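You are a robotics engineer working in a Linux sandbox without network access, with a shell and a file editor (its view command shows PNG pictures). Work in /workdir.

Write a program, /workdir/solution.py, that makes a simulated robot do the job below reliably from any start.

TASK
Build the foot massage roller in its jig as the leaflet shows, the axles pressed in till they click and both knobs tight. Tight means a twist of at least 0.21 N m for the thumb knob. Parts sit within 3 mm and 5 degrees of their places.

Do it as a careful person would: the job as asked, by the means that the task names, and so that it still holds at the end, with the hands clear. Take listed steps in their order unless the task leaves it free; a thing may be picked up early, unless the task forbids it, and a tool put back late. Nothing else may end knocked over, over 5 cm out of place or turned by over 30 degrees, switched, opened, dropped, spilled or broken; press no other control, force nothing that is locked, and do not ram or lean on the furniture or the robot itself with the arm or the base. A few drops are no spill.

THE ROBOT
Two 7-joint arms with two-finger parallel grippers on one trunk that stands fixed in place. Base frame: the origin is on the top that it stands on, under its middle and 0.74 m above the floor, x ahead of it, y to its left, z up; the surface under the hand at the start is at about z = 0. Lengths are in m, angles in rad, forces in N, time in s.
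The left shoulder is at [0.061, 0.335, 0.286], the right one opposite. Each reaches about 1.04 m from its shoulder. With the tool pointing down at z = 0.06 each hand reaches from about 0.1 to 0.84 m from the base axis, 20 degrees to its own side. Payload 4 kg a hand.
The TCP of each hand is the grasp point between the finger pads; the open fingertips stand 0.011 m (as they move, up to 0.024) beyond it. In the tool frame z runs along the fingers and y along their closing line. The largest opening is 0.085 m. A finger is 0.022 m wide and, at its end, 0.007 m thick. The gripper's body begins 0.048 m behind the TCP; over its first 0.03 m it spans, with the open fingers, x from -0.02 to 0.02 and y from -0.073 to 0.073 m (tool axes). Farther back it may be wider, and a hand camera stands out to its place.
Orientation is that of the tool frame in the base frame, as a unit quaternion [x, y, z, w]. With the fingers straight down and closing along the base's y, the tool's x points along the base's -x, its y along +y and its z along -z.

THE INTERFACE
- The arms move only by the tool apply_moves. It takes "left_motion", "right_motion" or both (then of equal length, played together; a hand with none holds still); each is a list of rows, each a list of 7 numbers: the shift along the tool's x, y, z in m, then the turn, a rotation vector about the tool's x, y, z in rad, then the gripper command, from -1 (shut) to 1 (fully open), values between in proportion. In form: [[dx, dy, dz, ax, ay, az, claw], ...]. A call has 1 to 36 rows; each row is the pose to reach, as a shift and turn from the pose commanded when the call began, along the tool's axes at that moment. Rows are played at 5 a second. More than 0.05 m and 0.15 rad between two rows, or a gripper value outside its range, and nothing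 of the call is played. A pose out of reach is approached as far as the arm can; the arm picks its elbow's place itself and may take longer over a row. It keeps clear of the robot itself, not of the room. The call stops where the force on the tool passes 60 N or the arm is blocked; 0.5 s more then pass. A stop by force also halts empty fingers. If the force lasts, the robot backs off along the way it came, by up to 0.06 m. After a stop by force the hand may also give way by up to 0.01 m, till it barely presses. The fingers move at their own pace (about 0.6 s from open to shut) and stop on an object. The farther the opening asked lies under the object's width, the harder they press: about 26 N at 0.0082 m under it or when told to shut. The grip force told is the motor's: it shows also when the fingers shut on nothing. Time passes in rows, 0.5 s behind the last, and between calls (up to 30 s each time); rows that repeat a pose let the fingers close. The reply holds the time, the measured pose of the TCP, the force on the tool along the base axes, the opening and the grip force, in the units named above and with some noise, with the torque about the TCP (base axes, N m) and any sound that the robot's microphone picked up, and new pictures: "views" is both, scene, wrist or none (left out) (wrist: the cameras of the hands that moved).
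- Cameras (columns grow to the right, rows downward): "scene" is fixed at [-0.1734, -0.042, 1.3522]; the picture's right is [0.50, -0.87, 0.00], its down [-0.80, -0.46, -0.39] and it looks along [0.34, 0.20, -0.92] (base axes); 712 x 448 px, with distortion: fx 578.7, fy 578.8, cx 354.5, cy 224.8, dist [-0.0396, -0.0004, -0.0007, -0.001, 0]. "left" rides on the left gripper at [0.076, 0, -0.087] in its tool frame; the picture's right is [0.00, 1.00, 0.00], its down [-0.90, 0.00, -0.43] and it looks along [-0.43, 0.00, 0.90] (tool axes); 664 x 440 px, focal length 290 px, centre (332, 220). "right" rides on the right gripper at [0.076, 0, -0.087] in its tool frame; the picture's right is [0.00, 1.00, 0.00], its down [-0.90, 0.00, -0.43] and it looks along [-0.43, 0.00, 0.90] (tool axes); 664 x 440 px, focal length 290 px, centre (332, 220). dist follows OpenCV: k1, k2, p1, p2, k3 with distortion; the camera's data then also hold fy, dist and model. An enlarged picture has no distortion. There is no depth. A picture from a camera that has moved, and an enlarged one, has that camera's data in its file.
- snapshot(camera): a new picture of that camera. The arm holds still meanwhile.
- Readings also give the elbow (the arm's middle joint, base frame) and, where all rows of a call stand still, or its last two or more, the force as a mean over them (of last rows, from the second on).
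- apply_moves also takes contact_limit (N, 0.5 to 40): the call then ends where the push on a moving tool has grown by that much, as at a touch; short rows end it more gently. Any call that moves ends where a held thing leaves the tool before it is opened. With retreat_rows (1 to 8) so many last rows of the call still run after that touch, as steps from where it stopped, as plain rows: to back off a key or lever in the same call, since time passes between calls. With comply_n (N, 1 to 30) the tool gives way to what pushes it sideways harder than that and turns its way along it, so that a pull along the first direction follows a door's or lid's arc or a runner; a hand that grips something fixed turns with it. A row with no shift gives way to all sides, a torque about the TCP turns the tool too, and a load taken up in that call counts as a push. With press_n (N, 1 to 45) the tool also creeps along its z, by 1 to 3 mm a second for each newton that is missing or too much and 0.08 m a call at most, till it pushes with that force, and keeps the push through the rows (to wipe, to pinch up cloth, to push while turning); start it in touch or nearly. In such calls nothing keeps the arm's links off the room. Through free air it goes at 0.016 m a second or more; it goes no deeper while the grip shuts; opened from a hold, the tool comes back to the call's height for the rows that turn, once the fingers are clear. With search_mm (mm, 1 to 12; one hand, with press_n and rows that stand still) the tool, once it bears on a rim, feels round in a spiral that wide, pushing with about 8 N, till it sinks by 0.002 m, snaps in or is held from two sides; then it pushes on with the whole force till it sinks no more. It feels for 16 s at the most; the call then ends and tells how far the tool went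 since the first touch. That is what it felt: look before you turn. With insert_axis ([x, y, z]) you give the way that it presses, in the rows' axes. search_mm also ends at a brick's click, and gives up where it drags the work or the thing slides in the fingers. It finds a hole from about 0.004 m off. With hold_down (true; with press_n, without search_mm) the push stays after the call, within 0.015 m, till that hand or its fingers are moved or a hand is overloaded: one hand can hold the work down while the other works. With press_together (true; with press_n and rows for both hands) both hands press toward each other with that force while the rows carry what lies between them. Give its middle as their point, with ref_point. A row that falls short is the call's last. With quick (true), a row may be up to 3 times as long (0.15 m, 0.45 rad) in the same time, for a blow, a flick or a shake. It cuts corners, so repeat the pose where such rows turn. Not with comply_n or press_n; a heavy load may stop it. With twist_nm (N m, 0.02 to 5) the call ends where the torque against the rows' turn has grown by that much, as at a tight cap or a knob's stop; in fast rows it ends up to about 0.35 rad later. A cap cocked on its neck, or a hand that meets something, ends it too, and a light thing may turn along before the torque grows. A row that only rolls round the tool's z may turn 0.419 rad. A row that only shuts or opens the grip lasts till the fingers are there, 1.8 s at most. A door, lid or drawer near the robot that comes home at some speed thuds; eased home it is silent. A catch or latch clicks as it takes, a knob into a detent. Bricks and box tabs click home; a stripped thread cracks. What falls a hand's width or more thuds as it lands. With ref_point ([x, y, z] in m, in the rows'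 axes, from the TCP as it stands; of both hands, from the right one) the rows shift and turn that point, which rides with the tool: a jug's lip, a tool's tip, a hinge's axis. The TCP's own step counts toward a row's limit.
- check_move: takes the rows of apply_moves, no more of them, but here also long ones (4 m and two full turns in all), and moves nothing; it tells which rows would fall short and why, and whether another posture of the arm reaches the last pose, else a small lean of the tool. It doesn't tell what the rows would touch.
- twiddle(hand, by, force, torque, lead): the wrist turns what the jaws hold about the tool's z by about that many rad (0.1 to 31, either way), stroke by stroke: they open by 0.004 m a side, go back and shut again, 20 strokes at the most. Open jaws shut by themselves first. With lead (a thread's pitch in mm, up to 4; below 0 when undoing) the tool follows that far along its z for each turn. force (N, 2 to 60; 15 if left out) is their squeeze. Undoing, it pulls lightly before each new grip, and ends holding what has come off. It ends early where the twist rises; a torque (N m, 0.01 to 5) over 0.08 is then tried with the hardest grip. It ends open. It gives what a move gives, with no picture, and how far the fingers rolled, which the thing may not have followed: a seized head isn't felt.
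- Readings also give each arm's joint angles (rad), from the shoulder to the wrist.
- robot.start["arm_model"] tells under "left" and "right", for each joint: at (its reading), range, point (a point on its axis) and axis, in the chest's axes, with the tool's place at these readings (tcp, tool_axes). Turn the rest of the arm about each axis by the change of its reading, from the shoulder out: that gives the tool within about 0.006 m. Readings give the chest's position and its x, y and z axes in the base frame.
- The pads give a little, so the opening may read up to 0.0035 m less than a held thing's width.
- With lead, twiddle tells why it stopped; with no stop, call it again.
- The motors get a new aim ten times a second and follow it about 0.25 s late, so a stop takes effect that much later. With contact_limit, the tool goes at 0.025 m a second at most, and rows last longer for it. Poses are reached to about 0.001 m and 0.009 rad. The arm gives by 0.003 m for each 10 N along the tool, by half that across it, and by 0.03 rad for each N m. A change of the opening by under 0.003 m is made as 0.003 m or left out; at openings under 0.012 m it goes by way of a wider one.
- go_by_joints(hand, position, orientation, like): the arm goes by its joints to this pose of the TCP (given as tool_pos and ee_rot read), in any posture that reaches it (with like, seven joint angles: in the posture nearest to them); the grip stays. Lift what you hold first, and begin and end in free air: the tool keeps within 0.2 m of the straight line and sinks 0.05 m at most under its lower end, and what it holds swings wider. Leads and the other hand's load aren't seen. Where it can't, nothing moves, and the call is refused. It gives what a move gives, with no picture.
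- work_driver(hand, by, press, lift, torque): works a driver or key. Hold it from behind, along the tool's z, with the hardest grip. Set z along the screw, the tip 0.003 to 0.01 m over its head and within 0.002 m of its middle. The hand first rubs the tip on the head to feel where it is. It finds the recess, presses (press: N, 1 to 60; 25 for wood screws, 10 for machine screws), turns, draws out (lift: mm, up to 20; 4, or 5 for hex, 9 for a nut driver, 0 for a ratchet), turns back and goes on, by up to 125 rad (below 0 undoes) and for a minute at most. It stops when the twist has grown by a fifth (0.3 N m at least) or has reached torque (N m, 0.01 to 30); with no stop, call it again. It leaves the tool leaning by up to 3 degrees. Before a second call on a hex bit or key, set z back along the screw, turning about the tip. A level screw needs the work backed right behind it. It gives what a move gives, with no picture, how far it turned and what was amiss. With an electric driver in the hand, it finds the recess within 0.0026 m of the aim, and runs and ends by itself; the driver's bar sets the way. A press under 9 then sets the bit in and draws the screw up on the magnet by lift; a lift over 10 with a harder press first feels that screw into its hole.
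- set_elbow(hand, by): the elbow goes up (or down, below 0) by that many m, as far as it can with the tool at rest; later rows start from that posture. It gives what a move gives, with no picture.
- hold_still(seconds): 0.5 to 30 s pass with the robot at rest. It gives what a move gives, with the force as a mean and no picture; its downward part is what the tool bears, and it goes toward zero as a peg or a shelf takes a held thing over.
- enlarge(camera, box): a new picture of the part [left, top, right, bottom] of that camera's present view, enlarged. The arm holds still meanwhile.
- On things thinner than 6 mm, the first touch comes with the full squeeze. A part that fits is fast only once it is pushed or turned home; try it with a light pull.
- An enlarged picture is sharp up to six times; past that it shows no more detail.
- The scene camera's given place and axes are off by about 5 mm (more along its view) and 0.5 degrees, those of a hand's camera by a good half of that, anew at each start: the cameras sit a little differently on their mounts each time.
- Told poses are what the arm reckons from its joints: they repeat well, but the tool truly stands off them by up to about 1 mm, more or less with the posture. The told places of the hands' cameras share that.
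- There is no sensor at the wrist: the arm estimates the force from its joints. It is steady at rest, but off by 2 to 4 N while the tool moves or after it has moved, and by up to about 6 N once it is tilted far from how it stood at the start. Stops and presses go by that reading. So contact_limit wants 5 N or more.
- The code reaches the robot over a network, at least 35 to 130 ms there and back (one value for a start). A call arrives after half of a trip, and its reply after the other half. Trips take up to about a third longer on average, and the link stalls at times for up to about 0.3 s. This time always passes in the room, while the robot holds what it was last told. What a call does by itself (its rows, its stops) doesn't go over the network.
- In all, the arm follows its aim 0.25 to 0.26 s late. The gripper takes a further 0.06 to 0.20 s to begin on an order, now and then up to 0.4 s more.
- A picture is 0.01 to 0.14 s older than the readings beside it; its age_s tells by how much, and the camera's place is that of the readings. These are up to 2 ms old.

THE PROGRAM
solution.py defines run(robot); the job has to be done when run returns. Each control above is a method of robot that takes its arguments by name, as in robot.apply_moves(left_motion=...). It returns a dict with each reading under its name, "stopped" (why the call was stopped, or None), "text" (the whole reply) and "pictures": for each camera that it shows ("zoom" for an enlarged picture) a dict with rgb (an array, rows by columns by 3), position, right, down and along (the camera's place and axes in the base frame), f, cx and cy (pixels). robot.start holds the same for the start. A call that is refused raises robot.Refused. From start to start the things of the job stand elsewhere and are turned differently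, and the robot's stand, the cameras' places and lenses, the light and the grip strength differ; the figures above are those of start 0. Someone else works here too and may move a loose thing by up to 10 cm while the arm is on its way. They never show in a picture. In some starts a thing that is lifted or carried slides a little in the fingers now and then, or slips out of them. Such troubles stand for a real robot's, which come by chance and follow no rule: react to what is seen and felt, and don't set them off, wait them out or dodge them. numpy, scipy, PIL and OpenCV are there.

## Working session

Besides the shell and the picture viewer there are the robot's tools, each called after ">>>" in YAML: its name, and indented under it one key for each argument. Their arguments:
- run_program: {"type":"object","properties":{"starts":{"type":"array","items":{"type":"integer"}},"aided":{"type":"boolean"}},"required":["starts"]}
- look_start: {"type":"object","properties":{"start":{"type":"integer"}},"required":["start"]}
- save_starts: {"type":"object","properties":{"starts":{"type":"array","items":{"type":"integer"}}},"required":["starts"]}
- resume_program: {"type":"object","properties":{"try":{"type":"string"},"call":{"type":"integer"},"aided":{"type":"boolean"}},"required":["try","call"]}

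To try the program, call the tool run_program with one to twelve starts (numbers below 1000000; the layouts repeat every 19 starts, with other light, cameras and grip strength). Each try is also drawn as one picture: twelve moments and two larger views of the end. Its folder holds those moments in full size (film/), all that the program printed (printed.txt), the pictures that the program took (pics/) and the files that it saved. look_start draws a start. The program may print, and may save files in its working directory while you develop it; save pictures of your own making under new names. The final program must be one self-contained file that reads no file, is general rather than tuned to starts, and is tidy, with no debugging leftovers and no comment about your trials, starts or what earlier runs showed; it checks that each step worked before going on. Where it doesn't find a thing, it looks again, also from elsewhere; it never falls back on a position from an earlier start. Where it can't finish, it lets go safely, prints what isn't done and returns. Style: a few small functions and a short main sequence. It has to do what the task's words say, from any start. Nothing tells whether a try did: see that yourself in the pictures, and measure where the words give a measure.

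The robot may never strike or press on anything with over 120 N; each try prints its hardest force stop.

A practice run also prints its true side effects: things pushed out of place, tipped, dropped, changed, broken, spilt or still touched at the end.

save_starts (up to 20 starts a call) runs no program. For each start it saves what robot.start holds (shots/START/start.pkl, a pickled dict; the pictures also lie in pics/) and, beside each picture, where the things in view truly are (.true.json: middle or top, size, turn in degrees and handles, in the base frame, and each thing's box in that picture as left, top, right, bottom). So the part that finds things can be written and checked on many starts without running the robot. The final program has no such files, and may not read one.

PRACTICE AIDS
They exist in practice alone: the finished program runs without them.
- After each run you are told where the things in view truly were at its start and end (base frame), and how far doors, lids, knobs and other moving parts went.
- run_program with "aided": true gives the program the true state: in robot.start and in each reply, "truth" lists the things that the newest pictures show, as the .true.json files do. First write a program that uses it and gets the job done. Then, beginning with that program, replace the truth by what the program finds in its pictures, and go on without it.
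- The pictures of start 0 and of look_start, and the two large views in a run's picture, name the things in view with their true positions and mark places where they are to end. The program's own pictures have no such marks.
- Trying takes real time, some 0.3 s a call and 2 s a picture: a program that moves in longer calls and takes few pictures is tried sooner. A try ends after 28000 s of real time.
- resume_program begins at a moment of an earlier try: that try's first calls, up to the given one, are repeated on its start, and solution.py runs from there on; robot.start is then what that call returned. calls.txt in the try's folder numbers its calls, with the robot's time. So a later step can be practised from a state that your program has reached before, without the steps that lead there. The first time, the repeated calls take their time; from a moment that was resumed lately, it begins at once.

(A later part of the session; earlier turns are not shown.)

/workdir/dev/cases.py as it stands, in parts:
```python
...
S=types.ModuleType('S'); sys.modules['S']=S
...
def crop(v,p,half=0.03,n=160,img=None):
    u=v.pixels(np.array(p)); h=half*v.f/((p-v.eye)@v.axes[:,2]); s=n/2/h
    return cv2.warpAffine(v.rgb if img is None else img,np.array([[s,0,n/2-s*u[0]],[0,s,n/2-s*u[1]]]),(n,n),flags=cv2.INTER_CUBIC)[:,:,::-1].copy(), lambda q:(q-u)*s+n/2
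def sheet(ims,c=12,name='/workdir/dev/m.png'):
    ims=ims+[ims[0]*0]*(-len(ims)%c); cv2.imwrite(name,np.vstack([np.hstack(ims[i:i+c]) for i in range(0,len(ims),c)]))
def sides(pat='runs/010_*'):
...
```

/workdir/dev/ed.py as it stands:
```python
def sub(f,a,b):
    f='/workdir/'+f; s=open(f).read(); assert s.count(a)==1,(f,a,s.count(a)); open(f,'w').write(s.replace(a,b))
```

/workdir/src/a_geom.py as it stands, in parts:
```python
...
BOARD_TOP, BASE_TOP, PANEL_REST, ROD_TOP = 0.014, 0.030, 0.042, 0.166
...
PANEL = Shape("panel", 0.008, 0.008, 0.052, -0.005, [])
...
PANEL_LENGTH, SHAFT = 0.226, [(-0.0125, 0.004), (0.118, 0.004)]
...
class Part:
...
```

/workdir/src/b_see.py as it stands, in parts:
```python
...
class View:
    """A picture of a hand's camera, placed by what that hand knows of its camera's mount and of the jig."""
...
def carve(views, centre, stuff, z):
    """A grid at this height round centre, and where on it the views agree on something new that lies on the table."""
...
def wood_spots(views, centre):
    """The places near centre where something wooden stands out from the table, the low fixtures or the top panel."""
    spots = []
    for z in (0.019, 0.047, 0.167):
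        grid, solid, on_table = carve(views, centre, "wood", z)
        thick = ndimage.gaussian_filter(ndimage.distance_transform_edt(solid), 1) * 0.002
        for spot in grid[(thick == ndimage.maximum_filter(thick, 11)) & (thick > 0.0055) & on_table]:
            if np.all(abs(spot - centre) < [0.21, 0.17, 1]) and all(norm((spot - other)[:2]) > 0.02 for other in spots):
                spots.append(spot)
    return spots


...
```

```bash
cd /workdir; cat mk.sh dev/log.py dev/cases.py dev/dry.py dev/t21.py dev/x3.py dev/show.sh dev/sum.sh; ls runs keep old; df -h . | tail -1
```

```text
cd /workdir; if [ "$1" = final ]; then cat src/*.py > solution.py; else cat src/*.py dev/log.py $1 > solution.py; fi; python -c "import solution"


# ======== development logging
import pickle, traceback
np.set_printoptions(suppress=True, linewidth=250)
_REC=[]; _B=[None]
def _t(): return max(h.reply['time'] for h in _B[0].hands)
def _p(p): return 'None' if p is None else f"{'pale ' if p.pale else ''}{p.shape.name} {(p.middle*1000).round(1)} ax {p.axis.round(2)}"
def _pack(v):
    p=dict(v.picture); p['rgb']=cv2.imencode('.png',p['rgb'])[1]; return p
def _wrap(owner,name,after=None,before=None):
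    f=getattr(owner,name) if owner else globals()[name]
    def g(*a,**k):
        if before: before(*a,**k)
        r=f(*a,**k)
        if after: after(r,*a,**k)
        return r
    if owner: setattr(owner,name,g)
    else: globals()[name]=g
def _x(r): return [l for l in r['text'].split('\n') if not l.startswith(('left','right','chest','time'))]
def _play(r,h,poses,**o):
    e=_x(h.reply); err=norm(h.pos-poses[-1][0]); rerr=(h.rot.inv()*poses[-1][1]).magnitude()
    if o.get('press_n') or e or err>0.008 or rerr>0.05: print('   play',h.reply['time'],h.side[0],(h.pos*1000).round(1),f'err {err*1000:.1f} {rerr:.2f}',{k:v for k,v in o.items() if k!='insert_axis'},'F',h.reply[h.side+'_wrist_force'],'gap',h.gap,e, h.reply[h.side+'_joint angles'] if not o else '')
_wrap(Hand,'play',_play)
_CUR=[None]
def _move(m,b,goal):
    _CUR[0]=m.part.shape
    print(f'{_t():.0f} MOVE',m.hand.side,_p(m.source[0]),'lean',round(np.degrees(LEANS[m.source[1][0]])),'head',m.source[1][1]*15,'->','GOAL' if m.target[0] is goal else 'rest',(m.target[0].middle*1000).round(),m.target[0].axis.round(1),'head',m.target[1][1]*15)
_wrap(Bench,'next_move',_move)
_wrap(Bench,'__init__',lambda r,b,robot:_B.__setitem__(0,b))
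_wrap(None,'approach',lambda r,h,m: r or print('   APPROACH FAILED',(h.pos*1000).round(),h.reply[h.side+'_joint angles'],(h.barred[-1][0]*1000).round()))
_wrap(None,'pick',lambda r,*a: r or print('   PICK FAILED gap',a[0].gap))
_wrap(None,'lower_on',lambda r,h,*a: print('   lowered' if r<0.018 else '   LOWER FAILED',round(r*1000,1),(h.pos*1000).round(1),h.gap,np.round(h.reply[h.side+'_joint angles'],1)))
_wrap(None,'press_on_top',lambda r,h,*a: print('   proud',round(r*1000,1)))
_wrap(None,'seat_knob',lambda r,h,*a: print('   seated' if r else '   SEAT FAILED',(h.pos*1000).round(1)))
def _again(r,v,p):
    s=None if p.shape is PANEL else fit_outline([v],p,np.eye(6)[:2])
    print('   again',r and ((r.middle-p.middle)*1000).round(1),s and round(misfit([v],s),2))
    h=[h for h in _B[0].hands if norm(h.pos-v.eye)<0.13][0]
    if not r: _REC.append(dict(kind='again',cal=(h.mount,h.jig,h.gain),wide=_pack(v),shape=p.shape.name,middle=p.middle,axis=p.axis,ok=bool(r),time=_t()))
_wrap(None,'find_again',_again)
def _ident(r,V,s):
    print('   seen',s[:2].round(3),len(V),_p(r),r and round(misfit(V,r),2))
_wrap(None,'identify',_ident)
_wrap(None,'fit_mount',lambda r,*a: print('cal',(r[0]*1000).round(1),round(r[1],2)))
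_wrap(Bench,'survey',before=lambda b,x,y: print(f'{_t():.0f} SURVEY {x:.2f} {y:.2f}'))
_run=run
def _spy(robot,name,show):
    f=getattr(robot,name)
    def g(**k):
        try: r=f(**k)
        except robot.Refused as e: print('   REFUSED',name,e); raise
        show(r,k); return r
    setattr(robot,name,g)
def run(robot):
    _spy(robot,'twiddle',lambda r,k: print('   twiddle',r['time'],k,r[k['hand']+'_tool_pos'],r[k['hand']+'_moment'],_x(r)))
    _spy(robot,'go_by_joints',lambda r,k: print('   JOINTS',r['time'],np.round(k['like'],2),r[k['hand']+'_joint angles'],_x(r)))
    _spy(robot,'check_move',lambda r,k: 'fall short' in r['text'] and print('   CHECK',r['text'][:400].replace('\n',' ')))
    try: _run(robot)
    except Exception: print('CRASH',traceback.format_exc())
    print(f'{_t():.0f} END')
    try:
        h=_B[0].hands[1]; ims=[]
        for eye in ([0.24,0.05,0.36],):
            w=h.look_from(np.array(eye),np.array([0,0,0.09])); ims.append(h.look_closely(w,np.array([0,0,0.1]),0.2).rgb[:,:,::-1])
            T=robot.snapshot(camera='left').get('truth') or []
        cv2.imwrite('final.png',np.hstack(ims)); h.park()
        for t in sorted(T,key=lambda t:t['name']): print('TRUE',t['name'],((np.array(t['centre'])-at_height(h.jig,0))*1000).round(),t['tilt'])
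    except Exception: print(traceback.format_exc())
    pickle.dump(_REC,open('rec.pkl','wb'))
    print(' '*3000)
import sys,glob,pickle,types,time,cv2,numpy as np
np.set_printoptions(suppress=True,linewidth=200)
S=types.ModuleType('S'); sys.modules['S']=S
exec(compile(''.join(open(f).read() for f in sorted(glob.glob('/workdir/src/*.py'))),'all','exec'),S.__dict__)
def unpack(p,cal):
    p=dict(p); p['rgb']=cv2.imdecode(p['rgb'],1); return S.View(p,np.resize(np.r_[cal[0],0,0],8),*cal[1:])
def crop(v,p,half=0.03,n=160,img=None):
    u=v.pixels(np.array(p)); h=half*v.f/((p-v.eye)@v.axes[:,2]); s=n/2/h
    return cv2.warpAffine(v.rgb if img is None else img,np.array([[s,0,n/2-s*u[0]],[0,s,n/2-s*u[1]]]),(n,n),flags=cv2.INTER_CUBIC)[:,:,::-1].copy(), lambda q:(q-u)*s+n/2
def sheet(ims,c=12,name='/workdir/dev/m.png'):
    ims=ims+[ims[0]*0]*(-len(ims)%c); cv2.imwrite(name,np.vstack([np.hstack(ims[i:i+c]) for i in range(0,len(ims),c)]))
def sides(pat='runs/010_*'):
    for d in sorted(glob.glob('/workdir/'+pat)):
        rec,T=pickle.load(open(d+'/views.pkl','rb'))
        for r in rec:
            j=r['cal'][1]; TT=[]
            for t in T:
                t=dict(t); t['c']=S.Rot.from_euler('z',-j[2]).apply(np.array(t['centre'])-[j[0],j[1],0])
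                if any(k in t['name'] for k in ('ed roller','knob','sleeve','axle')) and (t['c'][1]>0)==(r['side']=='left') and all(np.linalg.norm(t['c']-u['c'])>0.01 for u in TT): TT.append(t)
            yield int(d.split('start')[-1]),r,TT
SH={s.name:s for s in (S.STUDDED,S.RIBBED,S.KNOB,S.SLEEVE,S.AXLE,S.PANEL)}
def drops(pat='runs/017_*'):
    for d in sorted(glob.glob('/workdir/'+pat)):
        for k,r in enumerate([r for r in pickle.load(open(d+'/rec.pkl','rb')) if r['kind']=='drop']):
            yield f"{d.split('start')[-1]}.{k}",r
def view(p,r,known):
    p=dict(p); p['rgb']=cv2.imdecode(p['rgb'],1); return S.View(p,*r['cal'],known)
def loose(r): return [S.Part(SH[n],m,S.Rot.from_quat(q),p or n=='panel') for n,m,q,p in r['loose']]
from cases import *
from lay import layout
from multiprocessing import Pool
import os
def bench(s):
    T=layout(s)
    for d in glob.glob(f'/workdir/runs/*010_start{s+19}'): T+=pickle.load(open(d+'/views.pkl','rb'))[1]
    if s==0: T+=layout(19)
    J=np.array([t for t in T if t['name']=='side panel'][0]['centre'])*[1,1,0]-[0.145,0,0]
    B=S.Bench(types.SimpleNamespace(start=pickle.load(open('/workdir/shots/0/start.pkl','rb'))))
    for h in B.hands: h.jig=J; h.read(h.reply)
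    for t in T:
        sh=[q for q in (S.STUDDED,S.RIBBED,S.KNOB,S.SLEEVE,S.AXLE,S.PANEL) if q.name in t['name']]
        if not sh: continue
        c=np.array(t['centre'])-J-[0,0,0.0547*(sh[0] is S.AXLE)]; a=np.radians(t['tilt'])
        if t['tilt']==0 and sh[0] not in (S.AXLE,S.PANEL): c[2]=sh[0].foot+0.014*(c[2]-sh[0].foot>0.007)
        if all(np.linalg.norm(p.middle-c)>0.01 for p in B.loose): B.loose.append(S.Part(sh[0],c,S.along(np.array([-np.sin(a),0,np.cos(a)])) if a else S.Rot.identity(),'pale' in t['name']))
    return B,J
def f(s):
    B,J=bench(s); out=[]; t0=time.time()
    for goal,_ in S.leaflet():
        for k in range(5):
            if not [p for p in B.loose if p.shape is goal.shape and p.pale==goal.pale]: out.append('?'); break
            try: m=B.next_move(goal)
            except S.Stuck as e: out.append(f'STUCK({goal.shape.name} {[p.middle.round(3).tolist() for p in B.find(goal.shape,goal.pale)]})'); break
            for h in B.hands: h.parked=h is not m.hand
            B.loose.remove(m.part); lean=round(np.degrees(S.LEANS[m.source[1][0]])) if goal.shape is not S.PANEL else 0
            n=m.part.shape.name[:2]; out.append((n.upper() if m.hand.side=='left' else n)+(str(lean) if lean else '')+('' if m.target[0] is goal else '>'))
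            if m.target[0] is goal: break
            B.loose.append(S.replace(m.target[0],pale=m.part.pale,frame=S.along(m.target[0].axis)))
        B.fitted.append(goal)
    return f'{s} '+' '.join(out)+f' {time.time()-t0:.0f}s'
if __name__=='__main__':
    for l in Pool(2).imap(f,[int(a) for a in sys.argv[1:]] or range(19)): print(l)
from cases import *
from multiprocessing import Pool
def f(d):
    out=[]; extra=[]; res=[]; ims=[]
    for n,r in drops(d):
        sh=SH[r['shape']]; known=[S.BASE]+loose(r)+extra; t0=time.time()
        W=[view(p,r,known) for p in r['wide']]; Z=[view(p,r,known) for p in r['zoom']]
        c=r['it']['c'] if r['it'] else None; part=None; mid=lambda p:sum(p.ends())/2; m=0
        if c is None:
            extra+=[S.Part(S.KNOB,s+[0,0,0.006]) for s in S.wood_spots(W,r['centre'])]; continue
        if sh is S.PANEL: part=S.find_panel(W); G=[]; info=''
        else:
            G=[(s,S.guesses_at(s)) for s in S.wood_spots(W,r['centre'])]; ns=len(G)
            if sh in (S.AXLE,S.SLEEVE): G=[(mid(g[0]),g) for g in S.fallen_guesses(W,r['centre'],sh)]+G
            info=f'spots {ns} rods {len(G)-ns}'
            F=[(*S.identify(Z,g),k) for k,(s,g) in enumerate(G) if np.linalg.norm((s-c)[:2])<0.04 and len(Z)>1]
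            if F: m,part,k=min(F,key=lambda f:f[0]); info+=f' k{k} mis {m:.2f}'
        tilt=part and np.degrees(np.arccos(part.axis[2])); tt=r['it']['tilt']; tt=min(tt,180-tt) if sh in S.REVERSIBLE else tt
        ok=part and m<1.35 and part.shape is sh and np.linalg.norm(mid(part)-c)<0.0035 and abs(tilt-tt)<(3 if sh.top>0.03 else 7)
        if part and m<1.35: extra.append(part)
        if ok: res.append((n,part.shape.name,part.middle,part.frame.as_quat(),part.pale)); out.append(f'ok {n} {sh.name[:2]} {m:.2f}'); continue
        out.append(f"{n} {sh.name[:7]} {(c*1000).round()} t{tt} {info} "+(f"-> {part.shape.name[:7]*(part.shape is not sh)} {(1000*(mid(part)-c)).round(1)} t{tilt:.0f}" if part else 'MISSED'))
        for v in (Z[0],Z[2%len(Z)],W[1]):
            im=v.rgb.copy(); im[v.explained>0]//=3; mk=(v.steel if sh is S.AXLE else v.glossy if sh is S.SLEEVE else v.wood)>0.3; im[mk]=im[mk]//2+np.uint8([127,0,127])
            im,tf=crop(v,c,0.08 if sh.top>0.03 else 0.04,170,im)
            if part and sh is not S.PANEL:
                for _,_,rim in S.outlines([v],part,part.middle,part.axis): cv2.polylines(im,[tf(v.pixels(rim)).round().astype(np.int32)],True,(0,255,0))
            cv2.putText(im,n,(2,12),0,0.45,(0,0,255),1); ims.append(im)
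    return out,res,ims
if __name__=='__main__':
    R=[];I=[];O=[]
    for o,res,ims in Pool(2).imap(f,['runs/'+d.split('/')[-1] for d in sorted(glob.glob('/workdir/runs/'+(sys.argv[1] if len(sys.argv)>1 else '017_*')))]): O+=o; R+=res; I+=ims
    print('; '.join(o[3:] for o in O if o[:2]=='ok')); print('\n'.join(o for o in O if o[:2]!='ok').replace('  ',' ').replace('  ',' '))
    pickle.dump(R,open('found.pkl','wb')); sheet(I,9)

# ======== experiment: let parts fall on their way and record the views
def _truth(h,T):
    for q in T: q['c']=Rot.from_euler('z',-h.jig[2]).apply(np.array(q['centre'])-at_height(h.jig,0))
    return T
def _run(robot):
    rng=np.random.default_rng(int(abs(robot.start['left_tool_pos'][0])*1e4)+int(robot.start['pictures']['scene']['rgb'].sum()%1000))
    snap=robot.snapshot; last=[None]
    def snapshot(**k): r=snap(**k); last[0]=r.get('truth') or []; return r
    robot.snapshot=snapshot
    B=Bench(robot)
    for h in B.hands: B.find_jig(h)
    B.survey(0.05,0.28); B.survey(0.05,-0.28)
    steps=leaflet(); order=[0,13,1,16,14,2,15,6,10]; seenT=[]
    for n in order:
        goal=steps[n][0]
        try: m=B.next_move(goal)
        except Stuck: continue
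        h=B.use(m.hand)
        if m.target[0] is not goal or not approach(h,m): continue
        B.loose.remove(m.part)
        if pick(h,*m.source):
            pos,rot=tool_pose(*m.target); R=h.route(at_height(pos,carry_height(goal.shape)),rot)
            k=int(rng.integers(-2,len(R)-1)) if n not in (6,10) else len(R)-int(rng.integers(3,6))
            R=R[:k+2] if k>=0 else [(h.pos,h.rot)]*2
            rows=h.rows(R+R[-1:]*2)
            for r in rows[h.side+'_motion'][max(k,0):]: r[6]=(goal.shape.width+0.008)/0.0425-1
            h.width=goal.shape.width+0.008; h.read(robot.apply_moves(**rows))
        at=h.pos; let_go(h)
        centre=np.array([min(at[0],0.12),at[1],0]); h=B.use(min(B.hands,key=lambda h:norm(h.shoulder-centre)+0.1*h.parked))
        eyes=centre+np.array([[-0.04,-0.22,0.44],[-0.12,0,0.48],[0.14,0.04,0.44],[-0.06,0.24,0.42]])*[1,h.sign,1]
        W=[];T=[]
        for e in eyes:
            W.append(h.look_from(e,centre))
            T+=[t for t in _truth(h,last[0]) if all(t['name']!=u['name'] or norm(t['c']-u['c'])>0.005 for u in T)]
        mid=lambda p: sum(p.ends())/2
        new=[t for t in T if goal.shape.name in t['name'] and all(norm(t['c']-c)>0.008 for c in seenT+[mid(p) for p in B.loose])]
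        Z=[]
        if new:
            t=min(new,key=lambda t:norm((t['c']-at)[:2])); seenT.append(t['c'])
            for e in eyes[::-1]:
                w=h.look_from(e,centre)
                if w.shows(t['c']): Z.append(h.look_closely(w,t['c'],0.18))
        print('DROP',goal.shape.name,(at*1000).round(),'->',new and ((t['c']*1000).round(),t['tilt'],t['turn'] if 'turn' in t else ''))
        _REC.append(dict(kind='drop',shape=goal.shape.name,pale=goal.pale,cal=(h.mount,h.jig,h.gain),wide=[_pack(v) for v in W],zoom=[_pack(v) for v in Z],centre=centre,truth=T,it=t if new else None,
                         loose=[(p.shape.name,p.middle,p.frame.as_quat(),p.pale) for p in B.loose],side=h.side))
    B.use(None)
# usage: show.sh run start fromtime totime
awk -v a=${3:-0} -v b=${4:-99999} '/^[0-9]+ (MOVE|SURVEY|END)/{t=$1} t>=a&&t<=b' /workdir/runs/$1_start$2/printed.txt | grep -v "^TRUE\|JOINTS\|^ *$" | sed -E 's/ \((left|right) hand\)//; s/the force on the tool changed by as much as was asked/CONTACT/; s/; the commanded pose[^]]*//; s/ +/ /g; s/\[ /[/g; s/ ax \[0. 0. 1.\]//; s/ \[0. 0. 1.\]//; s/the (left|right) tool went since the first touch/went/; s/\{.contact_limit.: ([0-9]+)\}/cl\1/' | cut -c1-${W:-210}
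for d in /workdir/runs/$1_start*; do s=${d##*start}; echo "== $s ($((s%19))): $(sh /workdir/dev/show.sh $1 $s | grep -o "[A-Z]* FAILED\|Stopped.*\.\|CRASH\|REFUSED [a-z_]*\|proud.*\|seated\|left the tool\|^[0-9]* END\|rose to the torque" | uniq -c | sed -E 's/^ *1 //; s/^ *([0-9]+) ([a-zA-Z])/\1x \2/' | tr '\n' ';')"; done
keep:
016_60
016_71

old:
a_geom.py
b_see.py
src_016

runs:
002_start1
003_start0
004_start2
005_start9
006_start16
007_start9
008_start9
009_start0
009_start1
009_start6
009_start7
010_start20
010_start21
010_start22
010_start23
010_start24
010_start25
010_start29
010_start30
010_start31
010_start33
010_start34
011_start35
011_start39
011_start40
011_start43
012_start38
012_start41
012_start44
012_start45
012_start46
012_start48
012_start49
012_start52
012_start53
012_start58
012_start59
012_start62
013_start0
014_start45
015_start45
016_start57
016_start60
016_start63
016_start64
016_start67
016_start68
016_start71
016_start78
017_start80
017_start81
017_start84
017_start85
017_start88
017_start89
017_start91
017_start92
017_start93
017_start94
x010_start26
/dev/vda        252G  3.3G   78G   4% /
```

```bash
cd /workdir/dev; grep -l "sides(" *.py; cat t13.py; python -c "
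from cases import *
for s,r,T in sides():
    print(s,r['side'],[(k,len(v) if hasattr(v,'__len__') else v) for k,v in r.items()],len(T)); 
" | head -6; cat x1.py | head -45
```

```text
cases.py
t10.py
t12.py
t7.py
from cases import *
C=[]
for d in sorted(glob.glob('/workdir/runs/011_*')):
    R=pickle.load(open(d+'/rec.pkl','rb'))
    for r in [r for r in R if r['kind']=='again' and r['shape']=='sleeve'][:2]: C.append((r,unpack(r['wide'],r['cal'])))
for th in (-0.05,-0.065,-0.08):
  for rad,lo in ((0.01,0.055),(0.0097,0.055),(0.0094,0.055)):
    S.SLEEVE.rings=[(0.055,rad),(-lo,rad)]; out=[]
    for r,v in C:
        v.wood_or_grey=v.depth_in(v.red>th); p=S.Part(S.SLEEVE,r['middle'],S.along(r['axis'])); s=S.fit_outline([v],p,np.eye(6)[:2])
        t=np.array([0.14,-0.22 if p.middle[1]>-0.26 else -0.3,0.069]); out.append([(s.middle-t)@S.unit((v.eye-t)*[1,1,0])*1000,S.misfit([v],s)])
    out=np.array(out); print(th,rad,lo,out[:,0].round(1),out[:,1].round(2))
20 right [('side', 5), ('cal', 3), ('wide', 4), ('spots', 5), ('zoom', 5)] 6
20 left [('side', 4), ('cal', 3), ('wide', 4), ('spots', 10), ('zoom', 10)] 10
21 right [('side', 5), ('cal', 3), ('wide', 4), ('spots', 6), ('zoom', 6)] 7
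21 left [('side', 4), ('cal', 3), ('wide', 4), ('spots', 10), ('zoom', 10)] 10
22 right [('side', 5), ('cal', 3), ('wide', 4), ('spots', 6), ('zoom', 6)] 5
22 left [('side', 4), ('cal', 3), ('wide', 4), ('spots', 10), ('zoom', 10)] 10
def run(robot):
    B=Bench(robot); R,L=B.hands
    def st(h,tag):
        r=h.reply; print(tag,r['time'],h.side[0],h.pos.round(3),np.round(r[h.side+'_joint angles'],2),np.round(r[h.side+'_elbow'],2),_extra(h))
    def joints(h,pos,rot):
        out,bend,roll=h.posture(pos,rot); reach=norm(out)
        q2=np.arctan2(norm(out[:2]),out[2])-np.arccos((UPPER_ARM**2+reach**2-FOREARM**2)/(2*UPPER_ARM*reach))
        q4=np.pi-np.arccos((UPPER_ARM**2+FOREARM**2-reach**2)/(2*UPPER_ARM*FOREARM))
        like=[-h.sign*bearing(out),q2,0,q4,0,bend,-h.sign*roll]
        try: h.read(robot.go_by_joints(hand=h.side,position=list(map(float,pos)),orientation=rot.as_quat().tolist(),like=list(map(float,like)))); st(h,'J '+str(np.round(like,2))+f' err {norm(h.pos-pos):.4f}')
        except robot.Refused as e: print('REFUSED',e)
    A=np.array
    st(L,'0')
    joints(R,R.shoulder+[0.12,-0.43,0.06],tool(-1.3)); joints(L,L.shoulder+[0.12,0.43,0.06],tool(1.3))
    for k in range(2):
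        L.travel(A([0.4,0.55,0.22]),tool(0.5)); st(L,'pick')
        L.line(A([0.4,0.55,0.12]),tool(0.5)); st(L,'down'); L.rise()
        L.travel(A([0.28,0.2,0.22]),tool(-0.8)); st(L,'goal')
    L.travel(A([0.2,0.42,0.22]),tool(0.5,0.3)); st(L,'near')
    L.travel(A([0.4,-0.15,0.22]),tool(-1,0.3)); st(L,'far')
    L.travel(A([0.28,0.2,0.3]),tool(-0.8)); st(L,'goal')
    L.read(robot.set_elbow(hand='left',by=0.2)); st(L,'elbow')
    joints(L,L.pos,L.rot)
    L.travel(A([0.2,0.55,0.35]),tool(0.5)); st(L,'hi')
    L.travel(A([0.4,0.55,0.22]),tool(0.5)); st(L,'pick')
    L.read(robot.set_elbow(hand='left',by=0.2)); st(L,'elbow')
    L.rise(0.3)
    joints(L,L.shoulder+[0.12,0.43,0.06],tool(1.3))
    joints(R,A([0.3,0.1,0.3]),tool(1.2))
    def chk(h,poses):
        r=robot.check_move(**h.rows(poses)); print('CHECK',{k:v for k,v in r.items() if k!='pictures'})
    chk(R,[(A([0.25,0.36,0.21]),tool(1.2)),(A([0.25,0.36,0.03]),tool(1.2))])
    for x in (0.2,0.18,0.16,0.14): chk(R,[(A([0.25,0.36,0.21]),tool(1.2)),(A([x,0.335,0.21]),tool(1.2)),(A([x,0.335,0.03]),tool(1.2))])
    chk(R,[(A([0.3,0.1,0.3]),tool(3.2)),(A([0.3,0.1,0.3]),tool(5.2))])
    chk(R,[(A([0.9,0.5,0.3]),tool(1.2))])
    joints(R,A([0.12,0.335,0.3]),tool(1.2))
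    joints(R,A([0.9,0.5,0.3]),tool(1.2)) if 0 else None
    st(R,'end')
    print(' '*3000)
```

```bash
cd /workdir/dev; cat t12.py; cat lay.py; cat > t22.py <<'E'
from cases import *
from multiprocessing import Pool
def known_for(r,T0):
    j=r['cal'][1]
    P=[t for t in T0 if t['name']=='side panel' ]
    return [S.BASE,S.Part(S.PANEL,np.array([0.145,0,0.034]),pale=True)]
def V(p,r,known):
    p=dict(p); p['rgb']=cv2.imdecode(p['rgb'],1); return S.View(p,np.resize(np.r_[r['cal'][0],0,0],8),*r['cal'][1:],known)
def f(a):
    s,r,T=a; known=known_for(r,[]); W=[V(p,r,known) for p in r['wide']]
    centre=np.array([0.05,0.28 if r['side']=='left' else -0.28,0]); t0=time.time()
    spots=S.wood_spots(W,centre); dt=time.time()-t0
    miss=[(t['name'],(t['c']*1000).round().tolist()) for t in T if not any(np.linalg.norm((q-t['c'])[:2])<0.015 for q in spots)]
    extra=[(q*1000).round().tolist() for q in spots if not any(np.linalg.norm((q-t['c'])[:2])<0.015 for t in T)]
    return f"{s} {r['side']} {len(spots)}/{len(r['spots'])} miss {miss} extra {extra} {dt:.1f}s"
if __name__=='__main__':
    for l in Pool(2).imap(f,sides()): print(l)
E
python t22.py
```

```text
from cases import *
ims=[]
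def show(v,p,half):
    for img in (None, cv2.applyColorMap(np.clip((v.red+0.2)*255/0.4,0,255).astype(np.uint8),cv2.COLORMAP_JET)[:,:,::-1].copy(), np.dstack([(v.red>-0.06)*np.uint8(255),(v.wood>0)*np.uint8(255),(v.red>-0.09)*np.uint8(255)])):
        ims.append(crop(v,p,half,160,img)[0])
for d in sorted(glob.glob('/workdir/runs/011_*')):
    R=pickle.load(open(d+'/rec.pkl','rb'))
    r=[r for r in R if r['kind']=='again' and r['shape']=='sleeve'][0]
    show(unpack(r['wide'],r['cal']),r['middle'],0.06)
for k,(st,r,T) in enumerate(sides()):
    if r['side']=='right' and st in (20,22,24,30):
        t=[t for t in T if 'sleeve' in t['name']][0]
        i=np.argmin([np.linalg.norm((p-t['c'])[:2]) for p in r['spots']])
        for q in r['zoom'][i]: show(unpack(q,r['cal']),t['c'],0.05)
sheet(ims,9)
import json,glob,numpy as np
def layout(s):
    T={}
    for f in glob.glob(f'/workdir/shots/{s}/pics/*.true.json'):
        d=json.load(open(f)); d=d if isinstance(d,list) else d.get('things',d)
        for t in d: T[(t['name'],tuple(t['centre']))]=t
    return list(T.values())
if __name__=='__main__':
    import cv2
    ims=[]
    for s in range(20):
        T=layout(s); P=[t for t in T if t['name']=='side panel']
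        J=np.array(P[0]['centre'][:2])-[0.145,0] if P else None
        im=np.full((250,400,3),255,np.uint8); px=lambda p:(int(250-p[1]*330),int(230-p[0]*330))
        if J is not None: cv2.rectangle(im,px(J+[-0.085,-0.41]),px(J+[0.235,0.41]),(230,200,170),-1); cv2.rectangle(im,px(J+[-0.026,-0.112]),px(J+[0.026,0.112]),(90,160,220),-1)
        for y in (0.33,-0.33): cv2.circle(im,px([0.06,y]),15,(150,150,150),-1); cv2.circle(im,px([0.06,y]),79,(150,150,150),1)
        for t in T:
            c=(0,170,230) if 'pale' in t['name'] else (20,40,100)
            cv2.circle(im,px(t['centre']),max(2,int(min(t['size'][:2])*165)),c,-1)
            if t['tilt']>3: cv2.putText(im,str(t['tilt']),px(t['centre']),0,0.45,(0,0,255),1)
        cv2.putText(im,f'{s} {np.round(J,3) if J is not None else None}',(3,14),0,0.5,(0,0,0),1); ims.append(im)
    cv2.imwrite('dev/m.png',np.vstack([np.hstack(ims[i:i+4]) for i in range(0,20,4)]))
20 right 5/5 miss [('roller axle', [56.0, -200.0, 85.0]), ('roller axle', [55.0, -265.0, 85.0]), ('roller axle', [55.0, -330.0, 85.0])] extra [[-60.0, -354.0, 19.0], [-68.0, -332.0, 167.0]] 0.5s
20 left 14/10 miss [] extra [[-72.0, 396.0, 167.0], [70.0, 424.0, 167.0], [120.0, 440.0, 167.0], [140.0, 404.0, 167.0]] 0.4s
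21 right 4/6 miss [('roller axle', [53.0, -199.0, 85.0]), ('roller axle', [53.0, -264.0, 85.0]), ('roller axle', [53.0, -329.0, 85.0])] extra [] 0.4s
21 left 14/10 miss [] extra [[-92.0, 362.0, 167.0], [-44.0, 426.0, 167.0], [90.0, 410.0, 167.0], [140.0, 410.0, 167.0]] 0.4s
22 right 4/6 miss [('roller axle', [55.0, -200.0, 85.0]), ('roller axle', [55.0, -265.0, 85.0]), ('roller axle', [55.0, -330.0, 85.0])] extra [[-70.0, -208.0, 19.0], [4.0, -204.0, 19.0]] 0.4s
22 left 15/10 miss [] extra [[-70.0, 354.0, 167.0], [-56.0, 440.0, 167.0], [36.0, 412.0, 167.0], [90.0, 412.0, 167.0], [140.0, 406.0, 167.0]] 0.4s
23 right 4/5 miss [('roller axle', [54.0, -200.0, 85.0]), ('roller axle', [55.0, -265.0, 85.0]), ('roller axle', [55.0, -330.0, 85.0])] extra [[-116.0, -258.0, 19.0]] 0.4s
23 left 17/10 miss [] extra [[-106.0, 334.0, 167.0], [-102.0, 394.0, 167.0], [-66.0, 418.0, 167.0], [10.0, 436.0, 167.0], [54.0, 448.0, 167.0], [112.0, 386.0, 167.0], [116.0, 438.0, 167.0]] 0.4s
24 right 4/6 miss [('roller axle', [56.0, -201.0, 85.0]), ('roller axle', [56.0, -266.0, 85.0]), ('roller axle', [56.0, -331.0, 85.0])] extra [[-56.0, -188.0, 19.0], [-6.0, -342.0, 19.0]] 0.4s
24 left 12/10 miss [] extra [[-68.0, 420.0, 167.0], [60.0, 430.0, 167.0]] 0.4s
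25 right 4/6 miss [('roller axle', [54.0, -200.0, 85.0]), ('roller axle', [54.0, -265.0, 85.0]), ('roller axle', [54.0, -330.0, 85.0])] extra [[-108.0, -360.0, 19.0], [10.0, -208.0, 19.0]] 0.4s
25 left 16/10 miss [] extra [[-100.0, 336.0, 167.0], [-28.0, 394.0, 167.0], [58.0, 406.0, 167.0], [60.0, 440.0, 167.0], [108.0, 424.0, 167.0], [122.0, 384.0, 167.0]] 0.5s
29 right 4/5 miss [('roller axle', [55.0, -199.0, 85.0]), ('roller axle', [55.0, -264.0, 85.0]), ('roller axle', [56.0, -329.0, 85.0])] extra [[-126.0, -278.0, 19.0], [-20.0, -396.0, 19.0]] 0.4s
29 left 12/10 miss [] extra [[60.0, 326.0, 167.0], [78.0, 426.0, 167.0]] 0.4s
30 right 4/5 miss [('roller axle', [53.0, -201.0, 85.0]), ('roller axle', [52.0, -266.0, 85.0]), ('roller axle', [51.0, -331.0, 85.0])] extra [] 0.5s
30 left 12/10 miss [] extra [[-58.0, 394.0, 167.0], [74.0, 440.0, 167.0]] 0.4s
31 right 4/5 miss [('roller axle', [55.0, -198.0, 85.0]), ('roller axle', [55.0, -263.0, 85.0]), ('roller axle', [55.0, -328.0, 85.0])] extra [[-54.0, -370.0, 19.0], [8.0, -266.0, 19.0]] 0.4s
31 left 14/10 miss [] extra [[-54.0, 446.0, 167.0], [6.0, 446.0, 167.0], [84.0, 410.0, 167.0], [140.0, 414.0, 167.0]] 0.5s
33 right 4/7 miss [('roller axle', [56.0, -200.0, 85.0]), ('roller axle', [56.0, -265.0, 85.0]), ('roller axle', [57.0, -330.0, 85.0])] extra [[-84.0, -300.0, 19.0], [-48.0, -380.0, 19.0]] 0.4s
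33 left 14/10 miss [] extra [[-44.0, 388.0, 167.0], [-22.0, 442.0, 167.0], [54.0, 416.0, 167.0], [98.0, 408.0, 167.0]] 0.4s
34 right 4/6 miss [('roller axle', [56.0, -201.0, 85.0]), ('roller axle', [56.0, -266.0, 85.0]), ('roller axle', [56.0, -331.0, 85.0])] extra [] 0.5s
34 left 13/10 miss [] extra [[-56.0, 442.0, 167.0], [-16.0, 412.0, 167.0], [122.0, 414.0, 167.0]] 0.5s
```

```bash
cd /workdir; grep -n -A16 "^def wood_spots" old/src_016/b_see.py
```

```text
144:def wood_spots(views, centre):
145-    """The places near centre where the views agree that something wooden stands out from the table."""
146-    steps = np.arange(-0.28, 0.28, 0.002)
147-    grid = centre + np.stack(np.meshgrid(steps, steps, 0.019, indexing="ij"), -1)[:, :, 0]
148-    sight = np.array([view.shows(grid) for view in views])
149-    wood = np.array([view.sample(view.wood, grid) > -2 for view in views]) & sight
150-    ground = np.any([view.sample(view.red, grid) < -0.08 for view in views] & sight & ~wood, axis=0)
151-    solid = (wood.sum(0) >= np.maximum(2, 0.5 * sight.sum(0))) & ~ground
152-    thick = ndimage.gaussian_filter(ndimage.distance_transform_edt(solid), 1) * 0.002
153-    on_table = ndimage.uniform_filter(1.0 * ground, 35) > 0.25
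154-    spots = grid[(thick == ndimage.maximum_filter(thick, 11)) & (thick > 0.0055) & on_table]
155-    spots = spots[np.all(abs(spots - centre) < [0.21, 0.17, 1], axis=1)]
156-    return [spot for k, spot in enumerate(spots) if np.all(norm(spots[:k] - spot, axis=1) > 0.02)]
157-
158-
159-def misfit(views, part):
160-    """How badly the part explains the views, in about mm of outline."""
```

```bash
cd /workdir/dev; cat > t23.py <<'E'
from t22 import *
ims=[]
for s,r,T in sides():
    if r['side']!='right' or s not in (21,24): continue
    known=known_for(r,[]); W=[V(p,r,known) for p in r['wide']]; centre=np.array([0.05,-0.28,0])
    for v in W:
        im=v.rgb.copy(); im[v.explained>0]//=2; mk=v.wood>0.3; im[mk]=im[mk]//2+np.uint8([127,0,127])
        ims.append(crop(v,np.array([0.055,-0.265,0.03]),0.1,200,im)[0])
    for z in (0.019,0.031,0.047):
        g,solid,on=S.carve(W,centre,'wood',z)
        im=np.dstack([solid*255,on*128,on*0]).astype(np.uint8)[90:190,90:190]
        ims.append(cv2.resize(im,(200,200),interpolation=cv2.INTER_NEAREST))
sheet(ims,7)
E
python t23.py
```

```text
(no output)
```

View /workdir/dev/m.png

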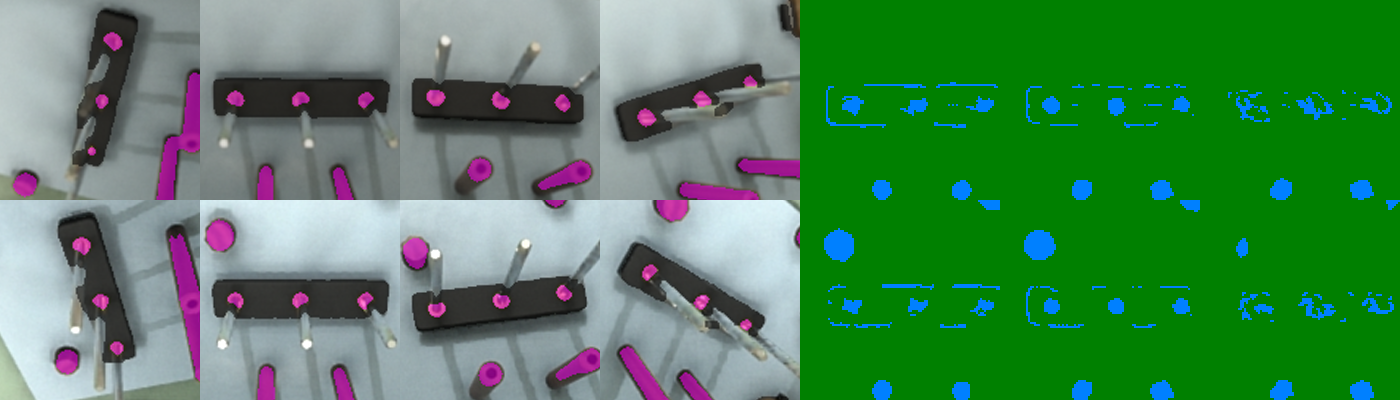

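```bash
cd /workdir/dev; python - <<'E'
from ed import sub
f='/workdir/src/b_see.py'
sub(f,'''    for z in (0.019, 0.047, 0.167):
        grid, solid, on_table = carve(views, centre, "wood", z)
''','''    for z in (0.019, 0.031, 0.047, ROD_TOP):
        grid, solid, on_table = carve(views, centre, "wood", z)
        solid &= (z < ROD_TOP) | np.all(abs(grid) < [PANEL.width / 2, PANEL_LENGTH / 2, 1], axis=-1)
''')
E
python t22.py; python t21.py
```

```text
20 right 5/5 miss [('roller axle', [56.0, -200.0, 85.0]), ('roller axle', [55.0, -265.0, 85.0]), ('roller axle', [55.0, -330.0, 85.0])] extra [[-60.0, -354.0, 19.0], [-68.0, -332.0, 167.0]] 0.5s
20 left 14/10 miss [] extra [[-72.0, 396.0, 167.0], [70.0, 424.0, 167.0], [120.0, 440.0, 167.0], [140.0, 404.0, 167.0]] 0.5s
21 right 4/6 miss [('roller axle', [53.0, -199.0, 85.0]), ('roller axle', [53.0, -264.0, 85.0]), ('roller axle', [53.0, -329.0, 85.0])] extra [] 0.6s
21 left 14/10 miss [] extra [[-92.0, 362.0, 167.0], [-44.0, 426.0, 167.0], [90.0, 410.0, 167.0], [140.0, 410.0, 167.0]] 0.6s
22 right 4/6 miss [('roller axle', [55.0, -200.0, 85.0]), ('roller axle', [55.0, -265.0, 85.0]), ('roller axle', [55.0, -330.0, 85.0])] extra [[-70.0, -208.0, 19.0], [4.0, -204.0, 19.0]] 0.5s
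22 left 15/10 miss [] extra [[-70.0, 354.0, 167.0], [-56.0, 440.0, 167.0], [36.0, 412.0, 167.0], [90.0, 412.0, 167.0], [140.0, 406.0, 167.0]] 0.5s
23 right 4/5 miss [('roller axle', [54.0, -200.0, 85.0]), ('roller axle', [55.0, -265.0, 85.0]), ('roller axle', [55.0, -330.0, 85.0])] extra [[-116.0, -258.0, 19.0]] 0.4s
23 left 17/10 miss [] extra [[-106.0, 334.0, 167.0], [-102.0, 394.0, 167.0], [-66.0, 418.0, 167.0], [10.0, 436.0, 167.0], [54.0, 448.0, 167.0], [112.0, 386.0, 167.0], [116.0, 438.0, 167.0]] 0.4s
24 right 4/6 miss [('roller axle', [56.0, -201.0, 85.0]), ('roller axle', [56.0, -266.0, 85.0]), ('roller axle', [56.0, -331.0, 85.0])] extra [[-56.0, -188.0, 19.0], [-6.0, -342.0, 19.0]] 0.4s
24 left 12/10 miss [] extra [[-68.0, 420.0, 167.0], [60.0, 430.0, 167.0]] 0.4s
25 right 4/6 miss [('roller axle', [54.0, -200.0, 85.0]), ('roller axle', [54.0, -265.0, 85.0]), ('roller axle', [54.0, -330.0, 85.0])] extra [[-108.0, -360.0, 19.0], [10.0, -208.0, 19.0]] 0.6s
25 left 16/10 miss [] extra [[-100.0, 336.0, 167.0], [-28.0, 394.0, 167.0], [58.0, 406.0, 167.0], [60.0, 440.0, 167.0], [108.0, 424.0, 167.0], [122.0, 384.0, 167.0]] 0.4s
29 right 4/5 miss [('roller axle', [55.0, -199.0, 85.0]), ('roller axle', [55.0, -264.0, 85.0]), ('roller axle', [56.0, -329.0, 85.0])] extra [[-126.0, -278.0, 19.0], [-20.0, -396.0, 19.0]] 0.5s
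29 left 12/10 miss [] extra [[60.0, 326.0, 167.0], [78.0, 426.0, 167.0]] 0.5s
30 right 4/5 miss [('roller axle', [53.0, -201.0, 85.0]), ('roller axle', [52.0, -266.0, 85.0]), ('roller axle', [51.0, -331.0, 85.0])] extra [] 0.5s
30 left 12/10 miss [] extra [[-58.0, 394.0, 167.0], [74.0, 440.0, 167.0]] 0.5s
31 right 4/5 miss [('roller axle', [55.0, -198.0, 85.0]), ('roller axle', [55.0, -263.0, 85.0]), ('roller axle', [55.0, -328.0, 85.0])] extra [[-54.0, -370.0, 19.0], [8.0, -266.0, 19.0]] 0.5s
31 left 14/10 miss [] extra [[-54.0, 446.0, 167.0], [6.0, 446.0, 167.0], [84.0, 410.0, 167.0], [140.0, 414.0, 167.0]] 0.5s
33 right 4/7 miss [('roller axle', [56.0, -200.0, 85.0]), ('roller axle', [56.0, -265.0, 85.0]), ('roller axle', [57.0, -330.0, 85.0])] extra [[-84.0, -300.0, 19.0], [-48.0, -380.0, 19.0]] 0.4s
33 left 14/10 miss [] extra [[-44.0, 388.0, 167.0], [-22.0, 442.0, 167.0], [54.0, 416.0, 167.0], [98.0, 408.0, 167.0]] 0.5s
34 right 4/6 miss [('roller axle', [56.0, -201.0, 85.0]), ('roller axle', [56.0, -266.0, 85.0]), ('roller axle', [56.0, -331.0, 85.0])] extra [] 0.4s
34 left 13/10 miss [] extra [[-56.0, 442.0, 167.0], [-16.0, 412.0, 167.0], [122.0, 414.0, 167.0]] 0.4s
80.0 ax 0.51; 80.1 sl 0.63; 80.2 ax 0.57; 80.4 sl 0.59; 80.5 ax 0.55; 80.6 pa 0.00; 80.7 st 0.58; 80.8 ri 0.52; 81.0 ax 0.58; 81.1 sl 0.53; 81.3 kn 1.26; 81.4 sl 0.34; 81.6 pa 0.00; 81.7 st 0.94; 84.0 ax 0.56; 84.1 sl 0.48; 84.4 sl 0.64; 84.5 ax 0.67; 84.6 pa 0.00; 84.7 st 0.63; 84.8 ri 0.47; 85.0 ax 0.59; 85.1 sl 0.57; 85.2 ax 0.79; 85.6 pa 0.00; 85.7 st 0.68; 85.8 ri 0.50; 88.0 ax 0.52; 88.1 sl 0.37; 88.4 sl 0.42; 88.6 pa 0.00; 88.7 st 0.76; 88.8 ri 0.53; 89.1 sl 0.71; 89.2 ax 0.51; 89.4 sl 0.47; 89.5 ax 0.51; 89.6 pa 0.00; 89.7 st 0.62; 89.8 ri 0.61; 91.0 ax 0.61; 91.1 sl 0.52; 91.2 ax 0.63; 91.3 kn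 0.26; 91.4 sl 0.76; 91.6 pa 0.00; 91.7 st 0.59; 92.0 ax 0.54; 92.1 sl 0.57; 92.2 ax 0.62; 92.3 kn 0.58; 92.4 sl 0.65; 92.5 ax 0.59; 92.6 pa 0.00; 92.7 st 0.41; 93.0 ax 0.70; 93.1 sl 0.59; 93.5 ax 0.62; 93.6 pa 0.00; 93.7 st 1.15; 93.8 ri 0.39; 94.0 ax 0.58; 94.1 sl 0.62; 94.2 ax 0.69; 94.3 sl 0.53; 94.5 pa 0.00; 94.6 st 0.42; 94.7 ri 0.25
81.2 axle [ 62. -83. 36.] t75 spots 0 rods 1 k0 mis 0.78 -> [ 13.4 23.1 -15.3] t91
81.5 axle [ -2. -69. 35.] t90 spots 0 rods 1 MISSED
81.8 ribbed [106. 66. 45.] t19 spots 1 rods 0 k0 mis 0.72 -> studded [-0.7 0.1 -2.7] t26
84.2 axle [ 86. -13. 30.] t100 spots 0 rods 2 k0 mis 0.81 -> [-1.2 0.6 3.3] t102
85.4 sleeve [ 84. -131. 23.] t90 spots 5 rods 3 MISSED
85.5 axle [70. -3. 21.] t91 spots 2 rods 1 k0 mis 0.85 -> [ 1.3 -0. 7.8] t97
88.2 axle [-67. 23. 23.] t106 spots 0 rods 0 MISSED
88.5 axle [ 60. -316. 96.] t0 spots 0 rods 1 MISSED
89.0 axle [ 55. -200. 85.] t0 spots 0 rods 2 MISSED
91.5 axle [ 71. -97. 29.] t99 spots 0 rods 3 k0 mis 1.05 -> [-23.3 22.9 -8.3] t91
91.8 ribbed [50. 21. 43.] t13 spots 0 rods 0 MISSED
92.8 ribbed [35. 58. 42.] t16 spots 0 rods 0 MISSED
93.2 axle [ 47. -45. 30.] t81 spots 0 rods 2 k0 mis 0.77 -> [ 1.8 -0.2 4.7] t76
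93.4 sleeve [ 63. -103. 33.] t80 spots 2 rods 3 k0 mis 0.88 -> [-3.6 -2.8 6.8] t69
94.4 axle [ 50. -49. 29.] t82 spots 0 rods 2 k0 mis 1.19 -> [24.9 11.6 -8.3] t91Traceback (most recent call last):
  File "<stdin>", line 3, in <module>
  File "/workdir/dev/ed.py", line 2, in sub
    f='/workdir/'+f; s=open(f).read(); assert s.count(a)==1,(f,a,s.count(a)); open(f,'w').write(s.replace(a,b))
                       ~~~~^^^
FileNotFoundError: [Errno 2] No such file or directory: '/workdir//workdir/src/b_see.py'
```

```bash
cd /workdir/dev; python - <<'E' &&
from ed import sub
f='src/b_see.py'
sub(f,'''    for z in (0.019, 0.047, 0.167):
        grid, solid, on_table = carve(views, centre, "wood", z)
''','''    for z in (0.019, 0.031, 0.047, ROD_TOP):
        grid, solid, on_table = carve(views, centre, "wood", z)
        solid &= (z < ROD_TOP) | np.all(abs(grid) < [PANEL.width / 2, PANEL_LENGTH / 2, 1], axis=-1)
''')
E
python t22.py | grep -v "miss \[\] extra \[\]"; python t21.py | tail -n +2
```

```text
20 right 6/5 miss [('roller axle', [55.0, -330.0, 85.0])] extra [[-60.0, -354.0, 19.0]] 1.0s
21 right 6/6 miss [('roller axle', [53.0, -199.0, 85.0])] extra [] 1.1s
22 right 7/6 miss [] extra [[-70.0, -208.0, 19.0], [4.0, -204.0, 19.0]] 1.0s
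23 right 7/5 miss [] extra [[-116.0, -258.0, 19.0]] 0.8s
24 right 7/6 miss [] extra [[-56.0, -188.0, 19.0], [-6.0, -342.0, 19.0]] 0.8s
25 right 7/6 miss [] extra [[-108.0, -360.0, 19.0], [10.0, -208.0, 19.0]] 0.8s
29 right 7/5 miss [] extra [[-126.0, -278.0, 19.0], [-20.0, -396.0, 19.0]] 0.7s
31 right 6/5 miss [('roller axle', [55.0, -198.0, 85.0])] extra [[-54.0, -370.0, 19.0], [8.0, -266.0, 19.0]] 0.9s
33 right 7/7 miss [] extra [[-84.0, -300.0, 19.0], [-48.0, -380.0, 19.0]] 0.6s
81.2 axle [ 62. -83. 36.] t75 spots 0 rods 1 k0 mis 0.78 -> [ 13.4 23.1 -15.3] t91
81.5 axle [ -2. -69. 35.] t90 spots 0 rods 1 MISSED
81.8 ribbed [106. 66. 45.] t19 spots 1 rods 0 k0 mis 0.72 -> studded [-0.7 0.1 -2.7] t26
84.2 axle [ 86. -13. 30.] t100 spots 0 rods 2 k0 mis 0.81 -> [-1.2 0.6 3.3] t102
85.4 sleeve [ 84. -131. 23.] t90 spots 4 rods 3 MISSED
85.5 axle [70. -3. 21.] t91 spots 2 rods 1 k0 mis 0.85 -> [ 1.3 -0. 7.8] t97
88.2 axle [-67. 23. 23.] t106 spots 0 rods 0 MISSED
88.5 axle [ 60. -316. 96.] t0 spots 0 rods 1 MISSED
89.0 axle [ 55. -200. 85.] t0 spots 0 rods 2 MISSED
91.5 axle [ 71. -97. 29.] t99 spots 0 rods 3 k0 mis 1.05 -> [-23.3 22.9 -8.3] t91
91.8 ribbed [50. 21. 43.] t13 spots 0 rods 0 MISSED
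92.8 ribbed [35. 58. 42.] t16 spots 0 rods 0 MISSED
93.2 axle [ 47. -45. 30.] t81 spots 0 rods 2 k0 mis 0.77 -> [ 1.8 -0.2 4.7] t76
93.4 sleeve [ 63. -103. 33.] t80 spots 2 rods 3 k0 mis 0.88 -> [-3.6 -2.8 6.8] t69
94.4 axle [ 50. -49. 29.] t82 spots 0 rods 2 k0 mis 1.19 -> [24.9 11.6 -8.3] t91
```

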